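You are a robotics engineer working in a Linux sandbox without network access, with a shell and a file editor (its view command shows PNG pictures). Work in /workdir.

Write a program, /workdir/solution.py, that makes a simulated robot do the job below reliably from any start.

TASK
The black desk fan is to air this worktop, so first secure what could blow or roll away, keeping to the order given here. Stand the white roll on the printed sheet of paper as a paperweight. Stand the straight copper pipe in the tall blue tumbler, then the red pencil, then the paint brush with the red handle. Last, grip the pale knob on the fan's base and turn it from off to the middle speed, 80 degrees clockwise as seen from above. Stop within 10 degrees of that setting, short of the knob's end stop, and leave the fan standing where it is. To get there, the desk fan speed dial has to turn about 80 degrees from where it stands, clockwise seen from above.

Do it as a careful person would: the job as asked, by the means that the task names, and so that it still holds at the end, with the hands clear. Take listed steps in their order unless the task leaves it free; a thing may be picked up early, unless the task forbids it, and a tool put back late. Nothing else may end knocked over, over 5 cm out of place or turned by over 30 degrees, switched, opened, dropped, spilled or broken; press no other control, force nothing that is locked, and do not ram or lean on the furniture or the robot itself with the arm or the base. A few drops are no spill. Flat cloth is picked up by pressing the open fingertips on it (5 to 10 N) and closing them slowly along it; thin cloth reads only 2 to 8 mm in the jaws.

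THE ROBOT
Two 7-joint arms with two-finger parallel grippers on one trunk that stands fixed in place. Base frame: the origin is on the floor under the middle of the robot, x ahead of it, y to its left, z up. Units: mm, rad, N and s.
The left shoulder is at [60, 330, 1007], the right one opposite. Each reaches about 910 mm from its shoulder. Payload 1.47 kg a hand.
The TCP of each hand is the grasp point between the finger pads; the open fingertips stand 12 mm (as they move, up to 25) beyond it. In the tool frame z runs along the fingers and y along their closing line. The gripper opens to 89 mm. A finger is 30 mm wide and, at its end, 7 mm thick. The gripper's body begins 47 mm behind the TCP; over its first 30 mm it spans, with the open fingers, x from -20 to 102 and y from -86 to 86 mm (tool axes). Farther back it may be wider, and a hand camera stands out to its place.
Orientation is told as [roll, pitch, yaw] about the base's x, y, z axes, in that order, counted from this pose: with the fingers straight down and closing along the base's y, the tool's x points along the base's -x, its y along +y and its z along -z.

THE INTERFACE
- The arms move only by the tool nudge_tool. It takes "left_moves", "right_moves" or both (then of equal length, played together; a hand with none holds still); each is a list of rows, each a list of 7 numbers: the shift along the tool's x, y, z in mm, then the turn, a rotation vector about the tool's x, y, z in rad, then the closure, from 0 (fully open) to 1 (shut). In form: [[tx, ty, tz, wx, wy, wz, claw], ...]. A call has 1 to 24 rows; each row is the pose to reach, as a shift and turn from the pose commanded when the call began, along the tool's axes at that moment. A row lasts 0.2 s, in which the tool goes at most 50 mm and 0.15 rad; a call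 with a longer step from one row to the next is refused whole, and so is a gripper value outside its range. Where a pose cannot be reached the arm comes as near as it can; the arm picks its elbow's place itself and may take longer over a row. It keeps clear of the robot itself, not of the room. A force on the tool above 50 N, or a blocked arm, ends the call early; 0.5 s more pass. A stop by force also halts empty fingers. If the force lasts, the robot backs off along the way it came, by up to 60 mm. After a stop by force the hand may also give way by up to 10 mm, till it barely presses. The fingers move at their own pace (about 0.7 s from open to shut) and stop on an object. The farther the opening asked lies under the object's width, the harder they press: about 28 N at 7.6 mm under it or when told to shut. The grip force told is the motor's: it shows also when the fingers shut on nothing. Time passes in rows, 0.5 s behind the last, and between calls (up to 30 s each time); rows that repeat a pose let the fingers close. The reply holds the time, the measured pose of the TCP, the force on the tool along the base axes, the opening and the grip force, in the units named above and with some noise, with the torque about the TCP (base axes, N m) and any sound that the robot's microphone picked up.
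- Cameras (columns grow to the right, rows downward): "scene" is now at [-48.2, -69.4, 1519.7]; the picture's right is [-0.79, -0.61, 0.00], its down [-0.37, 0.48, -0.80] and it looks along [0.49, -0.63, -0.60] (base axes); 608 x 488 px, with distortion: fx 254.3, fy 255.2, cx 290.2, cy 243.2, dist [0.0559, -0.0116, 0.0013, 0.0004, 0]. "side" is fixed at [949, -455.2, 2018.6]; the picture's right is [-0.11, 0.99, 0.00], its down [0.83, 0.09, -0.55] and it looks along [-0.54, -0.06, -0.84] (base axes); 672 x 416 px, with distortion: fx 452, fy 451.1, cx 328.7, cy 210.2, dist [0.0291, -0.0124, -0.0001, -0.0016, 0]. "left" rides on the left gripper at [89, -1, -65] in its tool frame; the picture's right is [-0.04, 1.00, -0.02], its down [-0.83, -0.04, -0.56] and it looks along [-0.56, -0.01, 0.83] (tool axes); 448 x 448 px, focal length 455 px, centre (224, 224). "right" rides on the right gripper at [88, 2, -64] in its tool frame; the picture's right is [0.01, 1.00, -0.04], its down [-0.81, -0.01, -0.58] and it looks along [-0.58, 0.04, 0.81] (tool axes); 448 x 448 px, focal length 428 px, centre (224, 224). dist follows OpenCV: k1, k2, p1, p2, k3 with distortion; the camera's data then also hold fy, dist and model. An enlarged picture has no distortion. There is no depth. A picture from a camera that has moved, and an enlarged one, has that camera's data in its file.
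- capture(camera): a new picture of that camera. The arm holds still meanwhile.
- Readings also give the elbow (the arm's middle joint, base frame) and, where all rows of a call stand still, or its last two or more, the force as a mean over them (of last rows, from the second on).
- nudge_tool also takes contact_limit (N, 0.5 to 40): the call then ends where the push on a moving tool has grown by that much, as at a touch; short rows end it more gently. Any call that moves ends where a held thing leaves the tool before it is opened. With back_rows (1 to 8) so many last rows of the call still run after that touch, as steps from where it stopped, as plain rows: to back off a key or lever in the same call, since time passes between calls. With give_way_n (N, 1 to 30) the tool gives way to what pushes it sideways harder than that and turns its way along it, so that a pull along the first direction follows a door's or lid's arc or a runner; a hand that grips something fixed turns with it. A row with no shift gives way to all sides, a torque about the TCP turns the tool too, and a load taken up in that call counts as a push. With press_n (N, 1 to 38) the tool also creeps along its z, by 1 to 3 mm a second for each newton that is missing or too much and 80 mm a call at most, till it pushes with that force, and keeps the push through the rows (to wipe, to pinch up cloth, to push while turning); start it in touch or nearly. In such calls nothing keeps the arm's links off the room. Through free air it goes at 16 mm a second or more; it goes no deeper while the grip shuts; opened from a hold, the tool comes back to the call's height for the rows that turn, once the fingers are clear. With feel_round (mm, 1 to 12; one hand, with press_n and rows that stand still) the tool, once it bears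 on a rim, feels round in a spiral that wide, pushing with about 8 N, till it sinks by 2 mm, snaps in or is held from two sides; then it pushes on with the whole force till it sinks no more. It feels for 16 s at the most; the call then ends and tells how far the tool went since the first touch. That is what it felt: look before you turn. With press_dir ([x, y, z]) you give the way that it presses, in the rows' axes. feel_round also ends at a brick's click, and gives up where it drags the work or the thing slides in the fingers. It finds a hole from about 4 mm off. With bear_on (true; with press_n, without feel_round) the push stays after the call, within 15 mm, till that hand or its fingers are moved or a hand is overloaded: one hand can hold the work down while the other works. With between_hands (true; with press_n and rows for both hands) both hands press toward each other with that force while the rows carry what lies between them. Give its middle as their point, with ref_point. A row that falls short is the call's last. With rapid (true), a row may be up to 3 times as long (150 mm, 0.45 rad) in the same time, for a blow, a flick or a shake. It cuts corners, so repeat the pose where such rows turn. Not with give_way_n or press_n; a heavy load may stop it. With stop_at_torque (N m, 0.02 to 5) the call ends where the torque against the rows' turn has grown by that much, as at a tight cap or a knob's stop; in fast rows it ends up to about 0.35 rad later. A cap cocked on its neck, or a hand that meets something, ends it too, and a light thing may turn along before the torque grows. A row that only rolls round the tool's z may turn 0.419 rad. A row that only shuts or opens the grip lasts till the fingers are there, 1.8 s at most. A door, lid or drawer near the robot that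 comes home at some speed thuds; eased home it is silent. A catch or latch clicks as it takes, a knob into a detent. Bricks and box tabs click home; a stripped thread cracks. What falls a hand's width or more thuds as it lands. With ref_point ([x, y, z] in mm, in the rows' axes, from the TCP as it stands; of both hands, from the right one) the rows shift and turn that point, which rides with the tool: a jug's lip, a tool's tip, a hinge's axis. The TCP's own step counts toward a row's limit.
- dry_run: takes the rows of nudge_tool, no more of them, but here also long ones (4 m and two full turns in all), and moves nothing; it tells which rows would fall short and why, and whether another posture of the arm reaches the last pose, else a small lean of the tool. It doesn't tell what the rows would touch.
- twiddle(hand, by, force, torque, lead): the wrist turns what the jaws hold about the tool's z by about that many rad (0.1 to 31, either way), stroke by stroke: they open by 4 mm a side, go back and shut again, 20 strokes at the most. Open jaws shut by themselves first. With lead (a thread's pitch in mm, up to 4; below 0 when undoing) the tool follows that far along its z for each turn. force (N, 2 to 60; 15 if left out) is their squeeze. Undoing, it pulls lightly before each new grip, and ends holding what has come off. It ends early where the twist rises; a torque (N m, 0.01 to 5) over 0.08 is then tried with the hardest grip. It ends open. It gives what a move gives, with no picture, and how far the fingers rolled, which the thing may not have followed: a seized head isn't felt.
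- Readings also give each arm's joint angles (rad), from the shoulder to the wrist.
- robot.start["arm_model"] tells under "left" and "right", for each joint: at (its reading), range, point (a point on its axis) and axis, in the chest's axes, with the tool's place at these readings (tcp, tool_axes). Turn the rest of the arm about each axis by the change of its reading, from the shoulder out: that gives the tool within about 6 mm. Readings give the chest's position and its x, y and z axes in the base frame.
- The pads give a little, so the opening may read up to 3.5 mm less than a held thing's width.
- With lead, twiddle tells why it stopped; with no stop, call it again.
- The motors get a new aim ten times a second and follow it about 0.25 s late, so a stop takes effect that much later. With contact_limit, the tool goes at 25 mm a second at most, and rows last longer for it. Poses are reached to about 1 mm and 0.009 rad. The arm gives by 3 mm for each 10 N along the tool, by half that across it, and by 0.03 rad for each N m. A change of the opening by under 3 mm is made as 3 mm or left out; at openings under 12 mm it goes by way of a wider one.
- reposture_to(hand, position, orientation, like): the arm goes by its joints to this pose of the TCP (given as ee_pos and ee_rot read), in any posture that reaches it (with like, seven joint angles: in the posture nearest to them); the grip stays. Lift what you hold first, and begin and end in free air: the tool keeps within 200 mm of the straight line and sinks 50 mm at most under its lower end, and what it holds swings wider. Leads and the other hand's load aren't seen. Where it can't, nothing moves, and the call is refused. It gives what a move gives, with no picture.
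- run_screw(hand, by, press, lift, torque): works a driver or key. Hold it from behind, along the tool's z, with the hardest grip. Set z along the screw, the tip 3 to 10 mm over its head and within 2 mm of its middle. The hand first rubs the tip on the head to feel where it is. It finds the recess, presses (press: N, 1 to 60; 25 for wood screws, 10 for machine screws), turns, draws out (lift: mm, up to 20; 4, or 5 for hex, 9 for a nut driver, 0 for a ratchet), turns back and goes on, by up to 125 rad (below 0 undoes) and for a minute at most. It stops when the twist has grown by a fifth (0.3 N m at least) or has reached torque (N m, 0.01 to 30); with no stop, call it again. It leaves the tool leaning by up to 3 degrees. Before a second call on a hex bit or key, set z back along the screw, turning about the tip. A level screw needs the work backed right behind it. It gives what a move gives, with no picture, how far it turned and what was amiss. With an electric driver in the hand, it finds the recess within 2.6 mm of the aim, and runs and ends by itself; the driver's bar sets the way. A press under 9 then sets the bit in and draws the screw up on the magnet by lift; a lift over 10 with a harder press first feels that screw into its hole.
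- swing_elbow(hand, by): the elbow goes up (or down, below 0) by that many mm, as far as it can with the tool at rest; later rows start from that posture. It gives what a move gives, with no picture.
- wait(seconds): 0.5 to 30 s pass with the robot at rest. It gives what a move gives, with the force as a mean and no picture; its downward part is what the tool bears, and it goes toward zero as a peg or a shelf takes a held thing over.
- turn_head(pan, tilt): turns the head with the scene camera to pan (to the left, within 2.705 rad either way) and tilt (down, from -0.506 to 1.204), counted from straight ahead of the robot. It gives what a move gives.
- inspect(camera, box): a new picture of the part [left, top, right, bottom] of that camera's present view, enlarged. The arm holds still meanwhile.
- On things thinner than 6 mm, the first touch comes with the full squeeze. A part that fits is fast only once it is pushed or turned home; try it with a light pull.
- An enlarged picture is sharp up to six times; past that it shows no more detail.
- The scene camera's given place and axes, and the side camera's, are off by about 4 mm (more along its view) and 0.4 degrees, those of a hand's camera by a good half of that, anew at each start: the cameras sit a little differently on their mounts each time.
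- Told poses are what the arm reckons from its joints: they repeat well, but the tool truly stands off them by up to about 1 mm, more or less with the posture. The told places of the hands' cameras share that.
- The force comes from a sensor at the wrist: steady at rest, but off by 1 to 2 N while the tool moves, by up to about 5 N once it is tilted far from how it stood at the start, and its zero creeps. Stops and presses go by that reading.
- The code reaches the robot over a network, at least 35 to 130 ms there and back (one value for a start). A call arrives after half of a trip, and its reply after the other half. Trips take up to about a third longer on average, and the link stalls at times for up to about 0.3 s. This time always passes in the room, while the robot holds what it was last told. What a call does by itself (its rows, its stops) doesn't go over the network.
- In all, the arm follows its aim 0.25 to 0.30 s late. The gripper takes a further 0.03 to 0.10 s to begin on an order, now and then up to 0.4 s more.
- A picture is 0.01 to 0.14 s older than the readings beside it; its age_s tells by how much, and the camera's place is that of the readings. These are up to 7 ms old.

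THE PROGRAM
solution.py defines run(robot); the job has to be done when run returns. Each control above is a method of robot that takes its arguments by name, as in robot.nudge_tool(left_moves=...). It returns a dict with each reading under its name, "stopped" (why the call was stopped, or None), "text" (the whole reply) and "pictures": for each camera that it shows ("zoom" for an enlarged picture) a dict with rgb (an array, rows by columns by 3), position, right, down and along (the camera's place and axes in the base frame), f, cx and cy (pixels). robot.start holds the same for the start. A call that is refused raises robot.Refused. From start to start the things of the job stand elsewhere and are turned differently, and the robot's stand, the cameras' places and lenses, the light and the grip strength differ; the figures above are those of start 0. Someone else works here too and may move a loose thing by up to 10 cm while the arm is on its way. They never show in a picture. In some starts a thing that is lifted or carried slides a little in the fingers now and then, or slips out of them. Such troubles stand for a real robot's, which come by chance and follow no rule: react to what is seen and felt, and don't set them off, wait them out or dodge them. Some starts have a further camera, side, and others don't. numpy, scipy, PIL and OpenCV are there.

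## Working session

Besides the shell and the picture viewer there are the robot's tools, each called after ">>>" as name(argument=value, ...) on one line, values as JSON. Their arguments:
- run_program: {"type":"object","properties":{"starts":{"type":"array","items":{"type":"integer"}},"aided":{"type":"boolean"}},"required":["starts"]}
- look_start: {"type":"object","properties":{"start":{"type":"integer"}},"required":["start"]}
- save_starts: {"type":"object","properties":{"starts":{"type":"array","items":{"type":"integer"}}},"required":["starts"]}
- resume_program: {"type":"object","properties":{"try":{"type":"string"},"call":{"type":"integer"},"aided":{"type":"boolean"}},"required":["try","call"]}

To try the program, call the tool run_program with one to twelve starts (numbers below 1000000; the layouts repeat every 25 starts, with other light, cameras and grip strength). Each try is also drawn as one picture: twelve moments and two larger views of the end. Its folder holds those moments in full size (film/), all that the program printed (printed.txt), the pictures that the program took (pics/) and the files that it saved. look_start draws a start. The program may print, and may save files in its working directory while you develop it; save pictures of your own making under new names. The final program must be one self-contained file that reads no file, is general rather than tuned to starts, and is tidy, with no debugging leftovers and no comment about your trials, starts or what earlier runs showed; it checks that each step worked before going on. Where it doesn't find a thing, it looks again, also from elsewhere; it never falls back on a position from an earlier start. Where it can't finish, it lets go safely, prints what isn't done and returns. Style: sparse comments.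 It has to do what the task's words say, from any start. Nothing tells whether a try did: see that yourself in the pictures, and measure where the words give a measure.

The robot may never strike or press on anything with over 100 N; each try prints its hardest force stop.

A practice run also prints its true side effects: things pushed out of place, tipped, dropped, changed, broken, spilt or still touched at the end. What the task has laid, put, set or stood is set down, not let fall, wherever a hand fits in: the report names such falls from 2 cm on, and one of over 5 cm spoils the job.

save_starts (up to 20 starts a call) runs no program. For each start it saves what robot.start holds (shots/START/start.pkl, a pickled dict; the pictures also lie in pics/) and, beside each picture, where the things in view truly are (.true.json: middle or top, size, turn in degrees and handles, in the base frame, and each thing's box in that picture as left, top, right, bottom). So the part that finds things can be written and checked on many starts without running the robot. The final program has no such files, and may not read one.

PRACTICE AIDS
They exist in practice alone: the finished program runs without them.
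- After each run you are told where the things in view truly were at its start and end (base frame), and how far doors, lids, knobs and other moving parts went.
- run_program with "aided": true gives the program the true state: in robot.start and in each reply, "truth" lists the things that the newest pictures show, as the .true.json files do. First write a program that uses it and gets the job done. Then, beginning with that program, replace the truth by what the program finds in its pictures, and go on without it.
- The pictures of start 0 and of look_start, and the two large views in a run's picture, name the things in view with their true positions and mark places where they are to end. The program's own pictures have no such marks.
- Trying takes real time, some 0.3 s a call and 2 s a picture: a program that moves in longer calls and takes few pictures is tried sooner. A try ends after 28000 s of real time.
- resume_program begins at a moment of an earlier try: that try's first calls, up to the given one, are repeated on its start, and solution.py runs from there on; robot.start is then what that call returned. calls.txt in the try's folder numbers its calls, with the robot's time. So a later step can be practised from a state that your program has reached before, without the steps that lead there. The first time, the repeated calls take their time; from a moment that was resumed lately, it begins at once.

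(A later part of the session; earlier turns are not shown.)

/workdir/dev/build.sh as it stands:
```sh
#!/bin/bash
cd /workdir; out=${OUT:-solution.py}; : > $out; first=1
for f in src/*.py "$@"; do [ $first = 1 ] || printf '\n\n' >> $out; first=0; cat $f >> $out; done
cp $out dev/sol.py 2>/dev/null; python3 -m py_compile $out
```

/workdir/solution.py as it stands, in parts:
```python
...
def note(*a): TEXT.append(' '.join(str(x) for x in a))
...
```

>>> run_program(starts=[556,559,560,561,562,563,564,565,566,567,568,569])

```text
start 556: the program ran to its end; ended at 706 s after 479 calls; force stops 0; side effects: pencil on the floor; picture: runs/061_start556/film.png
truly, at the start (base frame, mm): masking film roll middle [692.0, -634.0, 970.0], turned -61.0 degrees; delivery note middle [447.0, -887.0, 922.0], its own corners [[481.0, -759.0, 922.0], [338.0, -813.0, 922.0], [413.0, -1015.0, 922.0], [556.0, -962.0, 922.0]], 100% lying open; copper pipe offcut middle [397.0, -577.0, 929.0], turned -53.0 degrees; tall tumbler middle [260.0, -686.0, 1015.0], turned 4.0 degrees; carpenters pencil middle [428.0, -453.0, 926.0], turned 7.0 degrees; paint brush middle [604.0, -694.0, 931.0], turned -43.0 degrees; desk fan speed dial middle [96.0, -872.0, 971.0], turned to 0.0 degrees (shut 0.0, open 120.0); desk fan vanes middle [94.0, -902.0, 1195.0], turned to 0.0 degrees (shut 0.0, open 180.0); desk fan middle [92.0, -944.0, 1127.0], turned 177.0 degrees
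truly, at the end (base frame, mm): masking film roll middle [447.0, -885.0, 971.0], turned 177.0 degrees; delivery note middle [447.0, -887.0, 922.0], its own corners [[481.0, -759.0, 922.0], [338.0, -812.0, 922.0], [412.0, -1015.0, 922.0], [556.0, -962.0, 922.0]], 100% lying open; copper pipe offcut middle [258.0, -695.0, 988.0], turned 79.0 degrees; tall tumbler middle [260.0, -686.0, 1015.0], turned 4.0 degrees; carpenters pencil middle [147.0, -261.0, -1.0], turned -74.0 degrees; paint brush middle [604.0, -694.0, 931.0], turned -43.0 degrees; desk fan speed dial middle [96.0, -872.0, 971.0], turned to 0.0 degrees (shut 0.0, open 120.0)
truly, parts that move: desk fan speed dial turns from 0 (shut) to 120 (open) degrees: 0 at the start, 0 to 0 on the way, 0 at the end; desk fan vanes turns from 0 (shut) to 180 (open) degrees: 0 at the start, 0 to 0 on the way, 0 at the end; shallow glass cupboard door turns from 0 (shut) to 100 (open) degrees: 18.2 at the start, 18.2 to 18.2 on the way, 18.2 at the end
Stopped because the pencil is nowhere to be seen. Not done: stand the pencil in the tumbler, stand the brush in the tumbler, turn the knob to the middle speed.

start 559: the program ran to its end; ended at 531 s after 341 calls; force stops 0; side effects: none; picture: runs/061_start559/film.png
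truly, at the start (base frame, mm): masking film roll middle [677.0, 875.0, 889.0], turned -172.0 degrees; delivery note middle [743.0, 532.0, 845.0], its own corners [[667.0, 624.0, 845.0], [631.0, 492.0, 845.0], [819.0, 440.0, 845.0], [855.0, 573.0, 845.0]], 100% lying open; copper pipe offcut middle [531.0, 691.0, 851.0], turned -166.0 degrees; tall tumbler middle [432.0, 645.0, 928.0], turned -8.0 degrees; carpenters pencil middle [490.0, 776.0, 848.0], turned 166.0 degrees; paint brush middle [698.0, 751.0, 852.0], turned 149.0 degrees; desk fan speed dial middle [527.0, 199.0, 889.0], turned to 0.0 degrees (shut 0.0, open 120.0); desk fan vanes middle [548.0, 215.0, 1091.0], turned to 0.0 degrees (shut 0.0, open 180.0); desk fan middle [579.0, 238.0, 1030.0], turned -52.0 degrees
truly, at the end (base frame, mm): masking film roll middle [743.0, 532.0, 889.0], turned 97.0 degrees; delivery note middle [742.0, 532.0, 845.0], its own corners [[667.0, 625.0, 845.0], [630.0, 492.0, 845.0], [818.0, 440.0, 845.0], [855.0, 572.0, 845.0]], 100% lying open; copper pipe offcut middle [414.0, 633.0, 904.0], turned 32.0 degrees; tall tumbler middle [427.0, 643.0, 928.0], turned -6.0 degrees; carpenters pencil middle [441.0, 634.0, 906.0], turned -96.0 degrees; paint brush middle [435.0, 642.0, 950.0], turned -72.0 degrees; desk fan speed dial middle [527.0, 199.0, 889.0], turned to 79.2 degrees (shut 0.0, open 120.0)
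truly, parts that move: desk fan speed dial turns from 0 (shut) to 120 (open) degrees: 0 at the start, 0 to 79.2 on the way, 79.2 at the end; desk fan vanes turns from 0 (shut) to 180 (open) degrees: 0 at the start, 0 to 67457 on the way, 67457 at the end; shallow glass cupboard door turns from 0 (shut) to 100 (open) degrees: 0 at the start, 0 to 0 on the way, 0 at the end; outer curved door turns from 0 (shut) to 80 (open) degrees: 15.6 at the start, 15.6 to 15.6 on the way, 15.6 at the end; shallow china cupboard door turns from 0 (shut) to 100 (open) degrees: 0 at the start, 0 to 0 on the way, 0 at the end

start 560: the program ran to its end; ended at 542 s after 357 calls; force stops 0; side effects: none; picture: runs/061_start560/film.png
truly, at the start (base frame, mm): masking film roll middle [507.0, 798.0, 992.0], turned -46.0 degrees; delivery note middle [713.0, 507.0, 944.0], its own corners [[582.0, 541.0, 943.0], [637.0, 395.0, 943.0], [844.0, 473.0, 944.0], [789.0, 619.0, 943.0]], 100% lying open; copper pipe offcut middle [285.0, 579.0, 951.0], turned 61.0 degrees; tall tumbler middle [440.0, 396.0, 1038.0], turned 162.0 degrees; carpenters pencil middle [284.0, 446.0, 947.0], turned 141.0 degrees; paint brush middle [546.0, 669.0, 952.0], turned -139.0 degrees; desk fan speed dial middle [701.0, 107.0, 993.0], turned to 0.0 degrees (shut 0.0, open 120.0); drink shaker lid middle [323.0, 759.0, 1141.0], turned 136.0 degrees; drink shaker middle [323.0, 759.0, 1027.0], turned 136.0 degrees
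truly, at the end (base frame, mm): masking film roll middle [715.0, 504.0, 992.0], turned 159.0 degrees; delivery note middle [713.0, 506.0, 944.0], its own corners [[582.0, 540.0, 943.0], [637.0, 394.0, 943.0], [844.0, 473.0, 944.0], [789.0, 619.0, 944.0]], 100% lying open; copper pipe offcut middle [445.0, 380.0, 1011.0], turned 71.0 degrees; tall tumbler middle [440.0, 396.0, 1038.0], turned 162.0 degrees; carpenters pencil middle [430.0, 388.0, 1011.0], turned -104.0 degrees; paint brush middle [442.0, 394.0, 1062.0], turned -104.0 degrees; desk fan speed dial middle [701.0, 107.0, 993.0], turned to 80.5 degrees (shut 0.0, open 120.0)
truly, parts that move: desk fan speed dial turns from 0 (shut) to 120 (open) degrees: 0 at the start, 0 to 80.5 on the way, 80.5 at the end; desk fan vanes turns from 0 (shut) to 180 (open) degrees: 0 at the start, 0 to 91443.1 on the way, 91443.1 at the end

start 561: the program ran to its end; ended at 644 s after 422 calls; force stops 0; side effects: none; picture: runs/061_start561/film.png
truly, at the start (base frame, mm): masking film roll middle [814.0, 394.0, 969.0], turned 17.0 degrees; delivery note middle [807.0, 38.0, 922.0], its own corners [[725.0, 141.0, 921.0], [683.0, -5.0, 921.0], [890.0, -64.0, 922.0], [932.0, 82.0, 921.0]], 100% lying open; copper pipe offcut middle [512.0, 296.0, 929.0], turned 49.0 degrees; tall tumbler middle [489.0, 6.0, 1014.0], turned 34.0 degrees; carpenters pencil middle [484.0, 100.0, 925.0], turned 4.0 degrees; paint brush middle [813.0, 277.0, 930.0], turned -168.0 degrees; desk fan speed dial middle [574.0, -238.0, 970.0], turned to 0.0 degrees (shut 0.0, open 120.0); desk fan vanes middle [600.0, -253.0, 1193.0], turned to 0.0 degrees (shut 0.0, open 180.0)
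truly, at the end (base frame, mm): masking film roll middle [807.0, 39.0, 970.0], turned -72.0 degrees; delivery note middle [807.0, 38.0, 921.0], its own corners [[725.0, 141.0, 921.0], [683.0, -5.0, 921.0], [890.0, -64.0, 922.0], [932.0, 82.0, 921.0]], 100% lying open; copper pipe offcut middle [500.0, -10.0, 987.0], turned 130.0 degrees; tall tumbler middle [489.0, 6.0, 1014.0], turned 34.0 degrees; carpenters pencil middle [497.0, 3.0, 984.0], turned 53.0 degrees; paint brush middle [491.0, 1.0, 1038.0], turned -54.0 degrees; desk fan speed dial middle [574.0, -239.0, 970.0], turned to 80.7 degrees (shut 0.0, open 120.0)
truly, parts that move: desk fan speed dial turns from 0 (shut) to 120 (open) degrees: 0 at the start, 0 to 80.7 on the way, 80.7 at the end; desk fan vanes turns from 0 (shut) to 180 (open) degrees: 0 at the start, 0 to 197800 on the way, 197800 at the end; shallow glass cupboard door turns from 0 (shut) to 100 (open) degrees: 0 at the start, 0 to 0 on the way, 0 at the end

start 562: the program ran to its end; ended at 826 s after 524 calls; force stops 0; side effects: none; picture: runs/061_start562/film.png
truly, at the start (base frame, mm): masking film roll middle [673.0, 822.0, 900.0], turned -172.0 degrees; delivery note middle [741.0, 478.0, 855.0], its own corners [[664.0, 571.0, 855.0], [628.0, 437.0, 855.0], [818.0, 385.0, 855.0], [855.0, 519.0, 855.0]], 100% lying open; copper pipe offcut middle [521.0, 657.0, 861.0], turned 44.0 degrees; tall tumbler middle [536.0, 536.0, 939.0], turned -132.0 degrees; carpenters pencil middle [445.0, 558.0, 858.0], turned -84.0 degrees; paint brush middle [772.0, 711.0, 862.0], turned -6.0 degrees; desk fan speed dial middle [552.0, 138.0, 899.0], turned to 0.0 degrees (shut 0.0, open 120.0); desk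 fan vanes middle [569.0, 159.0, 1104.0], turned to 0.0 degrees (shut 0.0, open 180.0); desk fan middle [593.0, 190.0, 1042.0], turned -39.0 degrees
truly, at the end (base frame, mm): masking film roll middle [744.0, 475.0, 900.0], turned 158.0 degrees; delivery note middle [742.0, 478.0, 855.0], its own corners [[665.0, 571.0, 855.0], [628.0, 436.0, 855.0], [819.0, 385.0, 855.0], [855.0, 519.0, 855.0]], 100% lying open; copper pipe offcut middle [525.0, 526.0, 915.0], turned 154.0 degrees; tall tumbler middle [536.0, 536.0, 939.0], turned -132.0 degrees; carpenters pencil middle [525.0, 553.0, 917.0], turned 125.0 degrees; paint brush middle [538.0, 544.0, 962.0], turned -72.0 degrees; desk fan speed dial middle [551.0, 139.0, 899.0], turned to 79.9 degrees (shut 0.0, open 120.0)
truly, parts that move: desk fan speed dial turns from 0 (shut) to 120 (open) degrees: 0 at the start, 0 to 79.9 on the way, 79.9 at the end; desk fan vanes turns from 0 (shut) to 180 (open) degrees: 0 at the start, 0 to 68260.2 on the way, 68260.2 at the end; outer curved door turns from 0 (shut) to 80 (open) degrees: 0 at the start, 0 to 0 on the way, 0 at the end; shallow glass cupboard door turns from 0 (shut) to 100 (open) degrees: 19 at the start, 19 to 19 on the way, 19 at the end; shallow china cupboard door turns from 0 (shut) to 100 (open) degrees: 0 at the start, 0 to 0 on the way, 0 at the end

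start 563: the program ran to its end; ended at 981 s after 601 calls; force stops 0; side effects: none; picture: runs/061_start563/film.png
truly, at the start (base frame, mm): masking film roll middle [753.0, -810.0, 906.0], turned 93.0 degrees; delivery note middle [387.0, -833.0, 858.0], its own corners [[491.0, -769.0, 858.0], [362.0, -714.0, 858.0], [284.0, -897.0, 858.0], [413.0, -951.0, 858.0]], 100% lying open; copper pipe offcut middle [703.0, -666.0, 865.0], turned 88.0 degrees; tall tumbler middle [427.0, -666.0, 943.0], turned 36.0 degrees; carpenters pencil middle [616.0, -629.0, 861.0], turned -55.0 degrees; paint brush middle [638.0, -901.0, 866.0], turned -99.0 degrees; desk fan speed dial middle [76.0, -578.0, 903.0], turned to 0.0 degrees (shut 0.0, open 120.0); desk fan vanes middle [86.0, -603.0, 1108.0], turned to 0.0 degrees (shut 0.0, open 180.0); desk fan middle [101.0, -640.0, 1046.0], turned -159.0 degrees
truly, at the end (base frame, mm): masking film roll middle [387.0, -832.0, 906.0], turned 3.0 degrees; delivery note middle [387.0, -833.0, 858.0], its own corners [[490.0, -769.0, 858.0], [361.0, -714.0, 858.0], [284.0, -897.0, 858.0], [413.0, -951.0, 858.0]], 100% lying open; copper pipe offcut middle [418.0, -680.0, 919.0], turned -120.0 degrees; tall tumbler middle [427.0, -666.0, 943.0], turned 36.0 degrees; carpenters pencil middle [437.0, -668.0, 916.0], turned 74.0 degrees; paint brush middle [428.0, -663.0, 965.0], turned -47.0 degrees; desk fan speed dial middle [76.0, -578.0, 903.0], turned to 79.8 degrees (shut 0.0, open 120.0)
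truly, parts that move: desk fan speed dial turns from 0 (shut) to 120 (open) degrees: 0 at the start, 0 to 89.1 on the way, 79.8 at the end; desk fan vanes turns from 0 (shut) to 180 (open) degrees: 0 at the start, 0 to 216572 on the way, 216572 at the end; shallow glass cupboard door turns from 0 (shut) to 100 (open) degrees: 18.1 at the start, 18.1 to 18.1 on the way, 18.1 at the end; outer curved door turns from 0 (shut) to 80 (open) degrees: 0 at the start, 0 to 0 on the way, 0 at the end; shallow china cupboard door turns from 0 (shut) to 100 (open) degrees: 0 at the start, 0 to 0 on the way, 0 at the end

start 564: the program ran to its end; ended at 565 s after 371 calls; force stops 0; side effects: none; picture: runs/061_start564/film.png
truly, at the start (base frame, mm): masking film roll middle [810.0, 182.0, 977.0], turned 90.0 degrees; delivery note middle [827.0, -141.0, 927.0], its own corners [[757.0, -27.0, 927.0], [697.0, -168.0, 927.0], [896.0, -254.0, 928.0], [957.0, -114.0, 927.0]], 100% lying open; copper pipe offcut middle [644.0, 107.0, 935.0], turned 66.0 degrees; tall tumbler middle [615.0, -250.0, 1020.0], turned -158.0 degrees; carpenters pencil middle [490.0, 124.0, 931.0], turned -66.0 degrees; paint brush middle [820.0, 87.0, 936.0], turned 177.0 degrees; desk fan speed dial middle [545.0, -444.0, 976.0], turned to 0.0 degrees (shut 0.0, open 120.0); desk fan vanes middle [575.0, -443.0, 1201.0], turned to 0.0 degrees (shut 0.0, open 180.0)
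truly, at the end (base frame, mm): masking film roll middle [827.0, -142.0, 977.0], turned 31.0 degrees; delivery note middle [827.0, -141.0, 927.0], its own corners [[757.0, -28.0, 927.0], [697.0, -168.0, 927.0], [896.0, -254.0, 928.0], [956.0, -114.0, 927.0]], 100% lying open; copper pipe offcut middle [620.0, -275.0, 993.0], turned 93.0 degrees; tall tumbler middle [615.0, -250.0, 1020.0], turned -158.0 degrees; carpenters pencil middle [602.0, -230.0, 996.0], turned 124.0 degrees; paint brush middle [615.0, -253.0, 1045.0], turned -169.0 degrees; desk fan speed dial middle [545.0, -444.0, 976.0], turned to 79.2 degrees (shut 0.0, open 120.0)
truly, parts that move: desk fan speed dial turns from 0 (shut) to 120 (open) degrees: 0 at the start, 0 to 79.3 on the way, 79.2 at the end; desk fan vanes turns from 0 (shut) to 180 (open) degrees: 0 at the start, 0 to 53393.9 on the way, 53393.9 at the end; shallow glass cupboard door turns from 0 (shut) to 100 (open) degrees: 0 at the start, 0 to 0 on the way, 0 at the end

start 565: the program ran to its end; ended at 579 s after 387 calls; force stops 0; side effects: none; picture: runs/061_start565/film.png
truly, at the start (base frame, mm): masking film roll middle [774.0, -594.0, 958.0], turned 151.0 degrees; delivery note middle [510.0, -827.0, 910.0], its own corners [[537.0, -701.0, 910.0], [401.0, -759.0, 910.0], [483.0, -952.0, 910.0], [619.0, -894.0, 910.0]], 100% lying open; copper pipe offcut middle [581.0, -333.0, 917.0], turned 11.0 degrees; tall tumbler middle [458.0, -541.0, 1000.0], turned -65.0 degrees; carpenters pencil middle [374.0, -595.0, 913.0], turned -54.0 degrees; paint brush middle [607.0, -645.0, 918.0], turned -29.0 degrees; desk fan speed dial middle [155.0, -823.0, 957.0], turned to 0.0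 degrees (shut 0.0, open 120.0)
truly, at the end (base frame, mm): masking film roll middle [511.0, -827.0, 958.0], turned 61.0 degrees; delivery note middle [510.0, -826.0, 910.0], its own corners [[537.0, -701.0, 910.0], [401.0, -759.0, 910.0], [483.0, -952.0, 910.0], [619.0, -894.0, 910.0]], 100% lying open; copper pipe offcut middle [470.0, -555.0, 974.0], turned 136.0 degrees; tall tumbler middle [458.0, -541.0, 1000.0], turned -65.0 degrees; carpenters pencil middle [465.0, -543.0, 971.0], turned 59.0 degrees; paint brush middle [460.0, -544.0, 1023.0], turned -58.0 degrees; desk fan speed dial middle [155.0, -823.0, 957.0], turned to 79.9 degrees (shut 0.0, open 120.0)
truly, parts that move: desk fan speed dial turns from 0 (shut) to 120 (open) degrees: 0 at the start, 0 to 79.9 on the way, 79.9 at the end; desk fan vanes turns from 0 (shut) to 180 (open) degrees: 0 at the start, 0 to 46613 on the way, 46613 at the end; shallow glass cupboard door turns from 0 (shut) to 100 (open) degrees: 18.1 at the start, 18.1 to 18.1 on the way, 18.1 at the end

start 566: the program ran to its end; ended at 861 s after 574 calls; force stops 0; side effects: none; picture: runs/061_start566/film.png
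truly, at the start (base frame, mm): masking film roll middle [401.0, 848.0, 1003.0], turned -130.0 degrees; delivery note middle [631.0, 554.0, 954.0], its own corners [[498.0, 573.0, 954.0], [568.0, 434.0, 954.0], [765.0, 534.0, 955.0], [695.0, 673.0, 954.0]], 100% lying open; copper pipe offcut middle [364.0, 461.0, 962.0], turned -5.0 degrees; tall tumbler middle [528.0, 309.0, 1049.0], turned -66.0 degrees; carpenters pencil middle [285.0, 379.0, 958.0], turned 165.0 degrees; paint brush middle [463.0, 766.0, 963.0], turned 56.0 degrees; desk fan speed dial middle [642.0, 178.0, 1004.0], turned to 0.0 degrees (shut 0.0, open 120.0)
truly, at the end (base frame, mm): masking film roll middle [633.0, 552.0, 1004.0], turned 171.0 degrees; delivery note middle [631.0, 553.0, 954.0], its own corners [[498.0, 573.0, 954.0], [568.0, 434.0, 954.0], [765.0, 534.0, 955.0], [695.0, 673.0, 954.0]], 100% lying open; copper pipe offcut middle [546.0, 301.0, 1022.0], turned 160.0 degrees; tall tumbler middle [528.0, 309.0, 1049.0], turned -66.0 degrees; carpenters pencil middle [542.0, 318.0, 1024.0], turned -31.0 degrees; paint brush middle [533.0, 305.0, 1074.0], turned -6.0 degrees; desk fan speed dial middle [643.0, 178.0, 1004.0], turned to 82.4 degrees (shut 0.0, open 120.0)
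truly, parts that move: desk fan speed dial turns from 0 (shut) to 120 (open) degrees: 0 at the start, 0 to 93.3 on the way, 82.4 at the end; desk fan vanes turns from 0 (shut) to 180 (open) degrees: 0 at the start, 0 to 171223 on the way, 171223 at the end; shallow glass cupboard door turns from 0 (shut) to 100 (open) degrees: 0 at the start, 0 to 0 on the way, 0 at the end

start 567: the program ran to its end; ended at 568 s after 379 calls; force stops 0; side effects: none; picture: runs/061_start567/film.png
truly, at the start (base frame, mm): masking film roll middle [546.0, 822.0, 1010.0], turned -51.0 degrees; delivery note middle [739.0, 513.0, 958.0], its own corners [[608.0, 545.0, 958.0], [666.0, 400.0, 958.0], [871.0, 482.0, 959.0], [813.0, 627.0, 958.0]], 100% lying open; copper pipe offcut middle [402.0, 548.0, 966.0], turned 9.0 degrees; tall tumbler middle [444.0, 445.0, 1053.0], turned 126.0 degrees; carpenters pencil middle [561.0, 374.0, 962.0], turned -127.0 degrees; paint brush middle [569.0, 672.0, 967.0], turned -138.0 degrees; desk fan speed dial middle [740.0, 98.0, 1008.0], turned to 0.0 degrees (shut 0.0, open 120.0); drink shaker lid middle [313.0, 831.0, 1162.0], turned -138.0 degrees; drink shaker middle [313.0, 831.0, 1044.0], turned -138.0 degrees
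truly, at the end (base frame, mm): masking film roll middle [738.0, 512.0, 1010.0], turned -81.0 degrees; delivery note middle [739.0, 513.0, 958.0], its own corners [[608.0, 545.0, 958.0], [666.0, 400.0, 958.0], [871.0, 482.0, 959.0], [813.0, 627.0, 958.0]], 100% lying open; copper pipe offcut middle [447.0, 454.0, 1026.0], turned 105.0 degrees; tall tumbler middle [444.0, 445.0, 1053.0], turned 126.0 degrees; carpenters pencil middle [459.0, 419.0, 1029.0], turned -63.0 degrees; paint brush middle [443.0, 432.0, 1078.0], turned 80.0 degrees; desk fan speed dial middle [740.0, 98.0, 1008.0], turned to 79.7 degrees (shut 0.0, open 120.0)
truly, parts that move: desk fan speed dial turns from 0 (shut) to 120 (open) degrees: 0 at the start, 0 to 79.7 on the way, 79.7 at the end; desk fan vanes turns from 0 (shut) to 180 (open) degrees: 0 at the start, 0 to 149579 on the way, 149579 at the end; shallow glass cupboard door turns from 0 (shut) to 100 (open) degrees: 0 at the start, 0 to 0 on the way, 0 at the end

start 568: the program ran to its end; ended at 501 s after 326 calls; force stops 0; side effects: none; picture: runs/061_start568/film.png
truly, at the start (base frame, mm): masking film roll middle [155.0, 915.0, 876.0], turned -159.0 degrees; delivery note middle [459.0, 956.0, 829.0], its own corners [[361.0, 889.0, 829.0], [489.0, 840.0, 829.0], [558.0, 1022.0, 829.0], [430.0, 1071.0, 829.0]], 100% lying open; copper pipe offcut middle [362.0, 667.0, 836.0], turned 167.0 degrees; tall tumbler middle [534.0, 656.0, 912.0], turned 73.0 degrees; carpenters pencil middle [262.0, 785.0, 832.0], turned -8.0 degrees; paint brush middle [256.0, 940.0, 837.0], turned -91.0 degrees; desk fan speed dial middle [736.0, 702.0, 873.0], turned to 0.0 degrees (shut 0.0,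 open 120.0); drink shaker lid middle [-8.0, 808.0, 1006.0], turned -109.0 degrees; drink shaker middle [-8.0, 808.0, 904.0], turned -109.0 degrees
truly, at the end (base frame, mm): masking film roll middle [459.0, 956.0, 876.0], turned 112.0 degrees; delivery note middle [459.0, 955.0, 829.0], its own corners [[361.0, 889.0, 829.0], [489.0, 840.0, 829.0], [558.0, 1022.0, 829.0], [430.0, 1070.0, 829.0]], 100% lying open; copper pipe offcut middle [546.0, 655.0, 888.0], turned -58.0 degrees; tall tumbler middle [534.0, 656.0, 912.0], turned 73.0 degrees; carpenters pencil middle [535.0, 642.0, 891.0], turned -4.0 degrees; paint brush middle [533.0, 656.0, 934.0], turned -21.0 degrees; desk fan speed dial middle [737.0, 702.0, 873.0], turned to 79.1 degrees (shut 0.0, open 120.0)
truly, parts that move: desk fan speed dial turns from 0 (shut) to 120 (open) degrees: 0 at the start, 0 to 79.1 on the way, 79.1 at the end; desk fan vanes turns from 0 (shut) to 180 (open) degrees: 0 at the start, 0 to 94263.5 on the way, 94263.5 at the end; shallow glass cupboard door turns from 0 (shut) to 100 (open) degrees: 0 at the start, 0 to 0 on the way, 0 at the end; shallow china cupboard door turns from 0 (shut) to 100 (open) degrees: 0 at the start, 0 to 0 on the way, 0 at the end

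start 569: the program ran to its end; ended at 805 s after 502 calls; force stops 0; side effects: none; picture: runs/061_start569/film.png
truly, at the start (base frame, mm): masking film roll middle [819.0, 207.0, 900.0], turned 81.0 degrees; delivery note middle [789.0, -135.0, 854.0], its own corners [[718.0, -36.0, 854.0], [672.0, -168.0, 854.0], [860.0, -234.0, 854.0], [907.0, -102.0, 854.0]], 100% lying open; copper pipe offcut middle [578.0, 63.0, 860.0], turned 153.0 degrees; tall tumbler middle [621.0, -21.0, 939.0], turned -86.0 degrees; carpenters pencil middle [459.0, -76.0, 857.0], turned -95.0 degrees; paint brush middle [779.0, 106.0, 861.0], turned -12.0 degrees; desk fan speed dial middle [548.0, -467.0, 898.0], turned to 0.0 degrees (shut 0.0, open 120.0); desk fan vanes middle [571.0, -452.0, 1105.0], turned to 0.0 degrees (shut 0.0, open 180.0); desk fan middle [604.0, -430.0, 1043.0], turned -57.0 degrees
truly, at the end (base frame, mm): masking film roll middle [768.0, -127.0, 901.0], turned 173.0 degrees; delivery note middle [788.0, -136.0, 854.0], its own corners [[719.0, -36.0, 854.0], [670.0, -168.0, 854.0], [858.0, -236.0, 854.0], [906.0, -104.0, 854.0]], 100% lying open; copper pipe offcut middle [642.0, -14.0, 914.0], turned 22.0 degrees; tall tumbler middle [621.0, -21.0, 939.0], turned -86.0 degrees; carpenters pencil middle [628.0, -17.0, 911.0], turned 115.0 degrees; paint brush middle [624.0, -21.0, 961.0], turned 3.0 degrees; desk fan speed dial middle [549.0, -467.0, 898.0], turned to 83.2 degrees (shut 0.0, open 120.0)
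truly, parts that move: desk fan speed dial turns from 0 (shut) to 120 (open) degrees: 0 at the start, 0 to 83.2 on the way, 83.2 at the end; desk fan vanes turns from 0 (shut) to 180 (open) degrees: 0 at the start, 0 to 51360.7 on the way, 51360.7 at the end; shallow glass cupboard door turns from 0 (shut) to 100 (open) degrees: 0 at the start, 0 to 0 on the way, 0 at the end; outer curved door turns from 0 (shut) to 80 (open) degrees: 0 at the start, 0 to 0 on the way, 0 at the end
```

```bash
cd /workdir; grep -A32 "== find \['pencil'\]" runs/061_start556/log.txt | cut -c1-190 | head -45; echo; for s in 566 563; do grep "== find \['knob\|== stroke\|TROUBLE\|nudge . stroke" runs/061_start$s/log.txt | cut -c1-200; echo; done
```

```text
== find ['pencil'] [ 419.7 -454.7  922.1] yaw -173 [131.7  13.1   7. ]  cpu1
== plan_pick [] right tilt 30 u along 50 0 skew 0.0 open 39 cost 3.8  cpu2
  218 t333.9 nudge r take>grasp>jaws [ 436.5 -461.8 1162.6] F [0.1 0.3 0.1] M [-0.03, 0.02, 0.0] g 39.3  
  219 t335.3 repos r take>grasp>swing>reposture [ 393.2 -466.2 1128.4] F [0.1 0.4 0.2] M [-0.05, 0.03, 0.0] g 39.3  
  220 t336.6 repos r take>grasp>swing>reposture [ 358.1 -466.9 1099.1] F [0.3 0.1 0.5] M [-0.03, 0.07, 0.01] g 39.3  
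  221 t338.0 repos r take>grasp>swing>reposture [ 330.5 -464.9 1070.2] F [0.3 0.1 0.3] M [-0.03, 0.07, 0.0] g 39.3  
   PIC 31 right  check_place
== share pencil 1.0
  223 t339.5 nudge r take>grasp>move [ 368.2 -461.9 1007.1] F [0.  0.3 0.2] M [-0.05, 0.02, -0.01] g 39.3  
   PIC 32 right  check_place
== share pencil 1.0
  225 t342.6 nudge r take>grasp>close_on>lower>feel [ 367.5 -460.   954.4] F [0.1 0.4 0.3] M [-0.06, 0.05, -0.02] g 39.3  
  226 t344.8 nudge r take>grasp>close_on>lower>feel [ 367.8 -461.3  950.3] F [0.  0.7 1.1] M [-0.04, 0.04, 0.0] g 39.3 STOP stopped in row 8 (right hand): the force on the tool changed by as
  227 t345.7 nudge r take>grasp>close_on>move [ 367.4 -460.4  951.6] F [0.2 0.3 0.2] M [-0.05, 0.05, -0.02] g 39.3  
  228 t347.4 nudge r take>grasp>close_on>jaws [ 367.5 -460.6  951.9] F [0.4 0.3 0.5] M [-0.06, 0.05, -0.02] g 13.7  
  229 t348.8 nudge r take>grasp>leaving_by [ 367.7 -460.7 1006.5] F [-0.2  0.8  0. ] M [-0.09, 0.02, -0.04] g 13.7  
  230 t349.9 repos r take>grasp>draw_inland>swing>reposture [ 370.3 -503.2 1007.8] F [0.3 0.5 0.4] M [-0.08, 0.08, -0.02] g 13.7  
  231 t350.9 repos r take>grasp>draw_inland>swing>reposture [ 367.8 -540.8 1006.5] F [0.4 0.4 0.2] M [-0.06, 0.07, -0.01] g 13.7  
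== grasp []  cpu0
  232 t353.0 repos r insert>swing>reposture [ 399.6 -536.6 1086.7] F [0.  0.4 0.2] M [-0.07, 0.05, -0.02] g 13.7  
  233 t354.3 repos r insert>swing>reposture [ 414.2 -526.5 1192. ] F [0.6 0.4 0. ] M [-0.04, 0.09, 0.01] g 13.7  
  234 t356.4 repos r insert>swing>reposture [ 355.6 -604.5 1235.8] F [0.4 0.2 0.5] M [-0.05, 0.11, 0.01] g 0.0 STOP stopped (right hand): the held thing left the tool; the commanded pose is 
!! insert [] Trouble the arm was stopped: stopped (right hand): the held thing left the tool; the commanded pose is now the measured one
TROUBLE Trouble the arm was stopped: stopped (right hand): the held thing left the tool; the commanded pose is now the measured one 
  235 t357.8 nudge r free_hands>jaws [ 355.7 -604.3 1235.7] F [0.3 0.3 0.1] M [-0.05, 0.08, -0.01] g 0.0  thud, thud
== free_hands []  cpu0
  236 t359.7 repos r look_inside>find>face>swing>reposture [ 295.  -639.1 1227.4] F [ 0.2  0.1 -0.6] M [-0.03, 0.02, 0.0] g 0.0  
  237 t361.3 repos r look_inside>find>face>swing>reposture [ 224.8 -670.2 1240. ] F [0.5 0.2 0.4] M [-0.05, 0.06, 0.0] g 0.0  
  238 t363.1 nudge r look_inside>find>face>jaws [ 224.8 -670.1 1239.2] F [0.2 0.5 0.2] M [-0.06, 0.05, -0.02] g 88.8  
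   PIC 33 right tumbler find  el88 [0.2]
== find ['tumbler'] [ 260.  -686.2  922.1] yaw 0 [ 75.5  75.5 186.1]  cpu1
  240 t366.0 repos r take>find>face>swing>reposture [ 324.7 -655.7 1199.2] F [0.2 0.1 0.1] M [-0.02, 0.03, 0.01] g 88.8  
  241 t367.1 repos r take>find>face>swing>reposture [ 412.4 -616.6 1162.7] F [0.2 0.  0. ] M [-0.02, 0.02, 0.02] g 88.8  

TROUBLE Trouble the arm was stopped: stopped (left hand): the held thing left the tool; the commanded pose is now the measured one 
== find ['knob'] [643.8 180.5 991. ] yaw -176 [33.3 33.3 27. ]  cpu4
== find ['knob'] [641.9 180.3 992.2] yaw -176 [34.4 34.4 27.8]  cpu4
  428 t632.0 nudge r stroke>approach_knob>jaws [ 254.6 -329.4 1756.9] F [ 0.2  0.2 -0.1] M [0.09, 0.03, -0.08] g 54.0  
  444 t656.7 nudge r stroke>feel [ 639.4  173.  1020.3] F [ 0.1  0.6 -0.1] M [-0.01, 0.03, 0.0] g 54.0  
  445 t658.1 nudge r stroke>jaws [ 639.8  172.7 1020.3] F [ 2.2 -0.2  0.1] M [0.09, -0.07, -0.03] g 32.8  
  446 t660.3 nudge r stroke [ 637.5  174.5 1020.7] F [ 3.9 -0.7  0.6] M [-0.09, 0.08, -0.04] g 32.8  
  447 t662.1 nudge r stroke>jaws [ 637.5  174.5 1020.7] F [0.3 0.3 0. ] M [0.02, 0.06, -0.01] g 54.4  
  448 t664.2 nudge r stroke [ 605.8  149.  1058.8] F [0.2 0.2 0.1] M [0.02, 0.06, -0.01] g 54.4  
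== stroke [] 80.0 cpu9
== find ['knob'] [643.5 180.6 991. ] yaw 156 [33.3 33.3 27. ]  cpu3
  472 t710.6 nudge l stroke>approach_knob>jaws [ 254.7  330.5 1755.4] F [-1.3  1.1 -4.5] M [0.0, -0.66, -0.22] g 53.5  
  484 t730.0 nudge l stroke>feel [ 641.   173.9 1011.5] F [ 0.1  0.6 -3.8] M [0.55, -0.19, -0.05] g 53.5  
  485 t731.5 nudge l stroke>jaws [ 640.2  174.8 1011.5] F [-2.   2.4 -3.6] M [0.53, -0.2, -0.07] g 32.3  
  486 t733.3 nudge l stroke [ 638.4  175.5 1011.3] F [-4.5  1.9 -4. ] M [0.54, -0.6, -0.15] g 32.3  
  487 t735.1 nudge l stroke>jaws [ 638.4  175.5 1011.3] F [-0.3  0.8 -4.6] M [0.52, -0.44, -0.14] g 53.1  
  488 t736.5 nudge l stroke [ 606.2  138.3 1024.9] F [-0.2  0.7 -4.4] M [0.5, -0.43, -0.14] g 53.1  
== stroke [] 52.0 cpu15
== find ['knob'] [642.6 180.1 991.9] yaw 135 [34.1 34.1 27.6]  cpu4
  504 t761.6 nudge r stroke>approach_knob>jaws [ 254.7 -329.8 1756.5] F [ 0.3  0.2 -0.1] M [0.1, 0.02, -0.08] g 54.0  
  516 t778.0 nudge r stroke>feel [ 642.   174.1 1011.5] F [-0.2  0.7  0. ] M [0.06, 0.05, -0.05] g 54.0  
  517 t779.5 nudge r stroke>jaws [ 642.   174.  1011.7] F [0.1 0.6 0.2] M [0.05, 0.06, -0.03] g 32.8  
  518 t781.9 nudge r stroke [ 639.6  174.9 1011.1] F [3.2 1.4 0. ] M [0.13, 0.01, -0.07] g 32.8  
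  519 t783.3 nudge r stroke>jaws [ 638.4  175.4 1011.3] F [0.  0.5 0. ] M [0.08, 0.06, -0.07] g 54.0  
  520 t784.7 nudge r stroke [ 606.2  137.9 1026.2] F [ 0.1  0.7 -0.1] M [0.08, 0.06, -0.08] g 54.0  
== stroke [] 31.1 cpu2
== find ['knob'] [644.1 180.5 991.2] yaw 93 [33.4 33.4 27.1]  cpu4
== find ['knob'] [642.1 180.1 991.9] yaw 93 [34.1 34.1 27.6]  cpu4
  539 t816.6 nudge l stroke>approach_knob>jaws [ 577.4  145.3 1130.9] F [ 0.1  0.2 -1.3] M [0.0, -0.07, -0.03] g 54.0  
  556 t838.6 nudge l stroke>feel [ 639.6  176.  1012. ] F [-0.6  0.7 -4.5] M [0.52, -0.43, -0.17] g 54.0  
  557 t840.1 nudge l stroke>jaws [ 639.2  176.5 1012. ] F [-2.3  2.2 -4.4] M [0.51, -0.44, -0.07] g 32.3  
  558 t841.3 nudge l stroke [ 640.2  175.6 1011.8] F [-1.3  3.6 -3.8] M [0.58, -0.3, -0.07] g 32.3  
  559 t842.7 nudge l stroke>jaws [ 640.1  174.7 1011.6] F [-0.2  0.5 -4.3] M [0.57, -0.31, -0.1] g 53.5  
  560 t844.1 nudge l stroke [ 615.6  130.9 1026.2] F [-0.1  0.5 -4.2] M [0.57, -0.31, -0.08] g 53.5  
== stroke [] -11.0 cpu2
== find ['knob'] [642.9 179.9 991.9] yaw 102 [34.1 34.1 27.6]  cpu2

== find ['knob'] [  75.5 -578.1  892.1] yaw 112 [30.  30.  24.3]  cpu3
== find ['knob'] [  74.  -579.5  891.7] yaw 113 [29.6 29.6 24. ]  cpu4
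  373 t562.7 nudge r stroke>approach_knob>jaws [ 185.1 -485.2  955.8] F [ 0.4 -0.3 -0.1] M [0.0, -0.01, -0.05] g 49.9  
TROUBLE NoWay no arm can turn the knob 
== find ['knob'] [  73.8 -580.2  891.7] yaw 112 [29.6 29.6 24. ]  cpu3
  390 t650.1 nudge r stroke>approach_knob>jaws [ 184.1 -486.1  955.6] F [ 0.7 -0.1  0.1] M [0.01, -0.02, -0.04] g 49.9  
  415 t693.4 nudge r stroke>feel [  68.9 -574.4  922.6] F [ 0.4 -0.5  0.1] M [0.06, 0.01, 0.03] g 49.9  
  416 t695.0 nudge r stroke>jaws [  70.  -573.   922.9] F [1.9 2.3 1.2] M [0.12, -0.01, 0.08] g 29.1  
  417 t697.2 nudge r stroke [  73.3 -571.   923.1] F [0.4 6.9 2.9] M [0.37, -0.12, 0.05] g 29.1  
  418 t699.0 nudge r stroke>jaws [  73.3 -571.   923.1] F [ 0.4 -0.3  0.1] M [0.04, 0.01, 0.0] g 49.9  
  419 t700.4 nudge r stroke [  59.3 -540.6  968.1] F [ 0.3 -0.4  0. ] M [0.03, 0.0, 0.01] g 49.9  
== stroke [] 80.0 cpu19
== find ['knob'] [  75.5 -578.6  892. ] yaw 82 [29.9 29.9 24.2]  cpu6
  459 t772.5 nudge r stroke>approach_knob>jaws [  17.  -530.7 1035.9] F [ 0.4 -0.7  0.3] M [0.1, 0.01, 0.03] g 49.9  
  473 t793.5 nudge r stroke>feel [  69.7 -574.9  922.3] F [ 0.5 -0.9  0.1] M [0.09, 0.02, 0.07] g 49.9  
  474 t795.2 nudge r stroke>jaws [  70.7 -573.8  922.8] F [2.  1.7 1.5] M [0.1, -0.03, 0.08] g 29.1  
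  475 t797.0 nudge r stroke [  72.6 -571.9  922.7] F [-0.3  3.2  1. ] M [0.31, -0.12, 0.03] g 29.1  
  476 t798.4 nudge r stroke>jaws [  71.9 -573.2  922.6] F [ 0.4 -0.7  0.1] M [0.08, 0.01, 0.02] g 49.9  
  477 t799.8 nudge r stroke [  54.9 -542.6  968. ] F [ 0.5 -0.6  0. ] M [0.07, 0.01, 0.01] g 49.9  
== stroke [] 51.0 cpu18
== find ['knob'] [  75.3 -577.9  892. ] yaw 60 [29.9 29.9 24.2]  cpu3
  483 t810.4 nudge r stroke>approach_knob>jaws [  37.8 -513.  1036.6] F [ 0.3 -0.6  0.2] M [0.1, 0.0, 0.01] g 49.9  
  490 t819.5 nudge r stroke>feel [  70.6 -572.7  922.8] F [ 0.4 -0.5  0.5] M [0.1, 0.04, 0.02] g 49.9  click
  491 t821.1 nudge r stroke>jaws [  71.1 -572.2  922.9] F [2.4 0.9 0.7] M [0.11, -0.04, 0.07] g 29.4  
  492 t823.3 nudge r stroke [  74.5 -570.5  922.7] F [1.1 3.7 0.5] M [0.1, -0.28, 0.03] g 29.4  
  493 t825.2 nudge r stroke>jaws [  74.5 -570.5  922.7] F [ 0.5 -0.6  0.3] M [0.11, 0.01, 0.0] g 49.9  
  494 t826.6 nudge r stroke [  67.9 -536.5  967.8] F [ 0.4 -0.8  0.2] M [0.1, 0.0, 0.0] g 49.9  
== stroke [] 29.0 cpu2
== find ['knob'] [  75.5 -578.5  891.7] yaw 23 [29.6 29.6 24. ]  cpu5
== find ['knob'] [  74.4 -580.   892.2] yaw 22 [30.1 30.1 24.4]  cpu4
  530 t877.0 nudge r stroke>approach_knob>jaws [ 184.5 -485.9  955.4] F [ 0.7 -0.5  0.1] M [0.03, -0.04, -0.1] g 49.9  
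  558 t913.9 nudge r stroke>feel [  71.4 -572.7  922.8] F [ 0.8 -0.5  0. ] M [0.07, 0.04, -0.03] g 49.9  
  559 t915.5 nudge r stroke>jaws [  72.3 -572.1  923.1] F [2.9 0.7 1. ] M [0.17, 0.01, 0.0] g 29.1  
  560 t916.7 nudge r stroke [  71.4 -572.7  922.9] F [3.1 1.4 0.2] M [0.14, 0.09, 0.04] g 29.1  
  561 t918.1 nudge r stroke>jaws [  70.3 -573.6  923.5] F [ 0.6 -0.6  0.2] M [0.08, 0.03, 0.01] g 49.9  
  562 t919.5 nudge r stroke [  47.8 -545.9  968.7] F [ 0.8 -0.7  0.3] M [0.11, 0.06, -0.02] g 49.9  
== stroke [] -9.5 cpu3
== find ['knob'] [  75.2 -578.6  891.8] yaw 32 [29.7 29.7 24.1]  cpu5
```

```bash
cd /workdir && dev/build.sh && cp solution.py /tmp/solution_plain_062.py; awk 'length>120' solution.py | wc -l; diff /tmp/solution_plain_057.py solution.py; grep -c "pickle\|truth\|note(" solution.py
```

```text
0
387a388
>         self.left_over_tumbler = {}
437a439
> EDGE_MARGIN = 130.0
714a717,728
>     def draw_inland(self):
>         """Bring a load that hangs near the worktop's edge away from it, on the level."""
>         shifts = np.concatenate([far * heading(rad(range(0, 360, 30))) for far in (40, 80, 120)])
>         now, then = self.world.inland(self.carried.middle), self.world.inland(self.carried.middle + shifts)
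>         goals, reached = self.chain.solve([self.q] * len(shifts), [shifted(self.pose, shift) for shift in shifts], 8)
>         gains = (np.minimum(then, EDGE_MARGIN) - now - 0.4 * norm(shifts)) * reached
>         wanted = np.minimum(self.room(self.q[None], self.gap, self.load) - 1, TRAVEL_ROOM)
>         for goal in goals[np.argsort(-gains)[:(gains > 0).sum()]]:
>             if (self.room(np.linspace(self.q, goal, 20), self.gap, self.load) >= wanted).all():
>                 self.swing(goal)
>                 return
> 
777a792,796
>     def unload(self):
>         thing, tumbler, self.load = self.carried, self.world.things["tumbler"], None
>         self.world.left_over_tumbler[thing.name] = norm((thing.middle - tumbler.foot)[:2]) < tumbler.size[0]
>         return thing
> 
780c799
<         thing, self.load = self.carried, None
---
>         thing = self.unload()
1170a1190
> EDGE_COST = 0.015
1327c1347,1349
<     return places[:90], np.array([CARRY_COST * norm(place[:3, 3] - thing.foot) for place in places[:90]])
---
>     feet = np.reshape([place[:3, 3] for place in places[:90]], (-1, 3))
>     near_edge = np.maximum(0, EDGE_MARGIN - world.inland(feet))
>     return places[:90], CARRY_COST * norm(feet - thing.foot) + EDGE_COST * near_edge
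1668a1691
>     arm.draw_inland()
1742c1765
<         arm.load = None
---
>         arm.unload()
1811c1834
<         if "tumbler" not in self.world.things:
---
>         if not sure(self.world.leads["tumbler"]):
1838c1861,1862
<             if name in self.handled or shows_more(before, mouth_view(*inside)):
---
>             went_in = name in self.handled or shows_more(before, mouth_view(*inside))
>             if went_in and self.world.left_over_tumbler.get(name):
0
```

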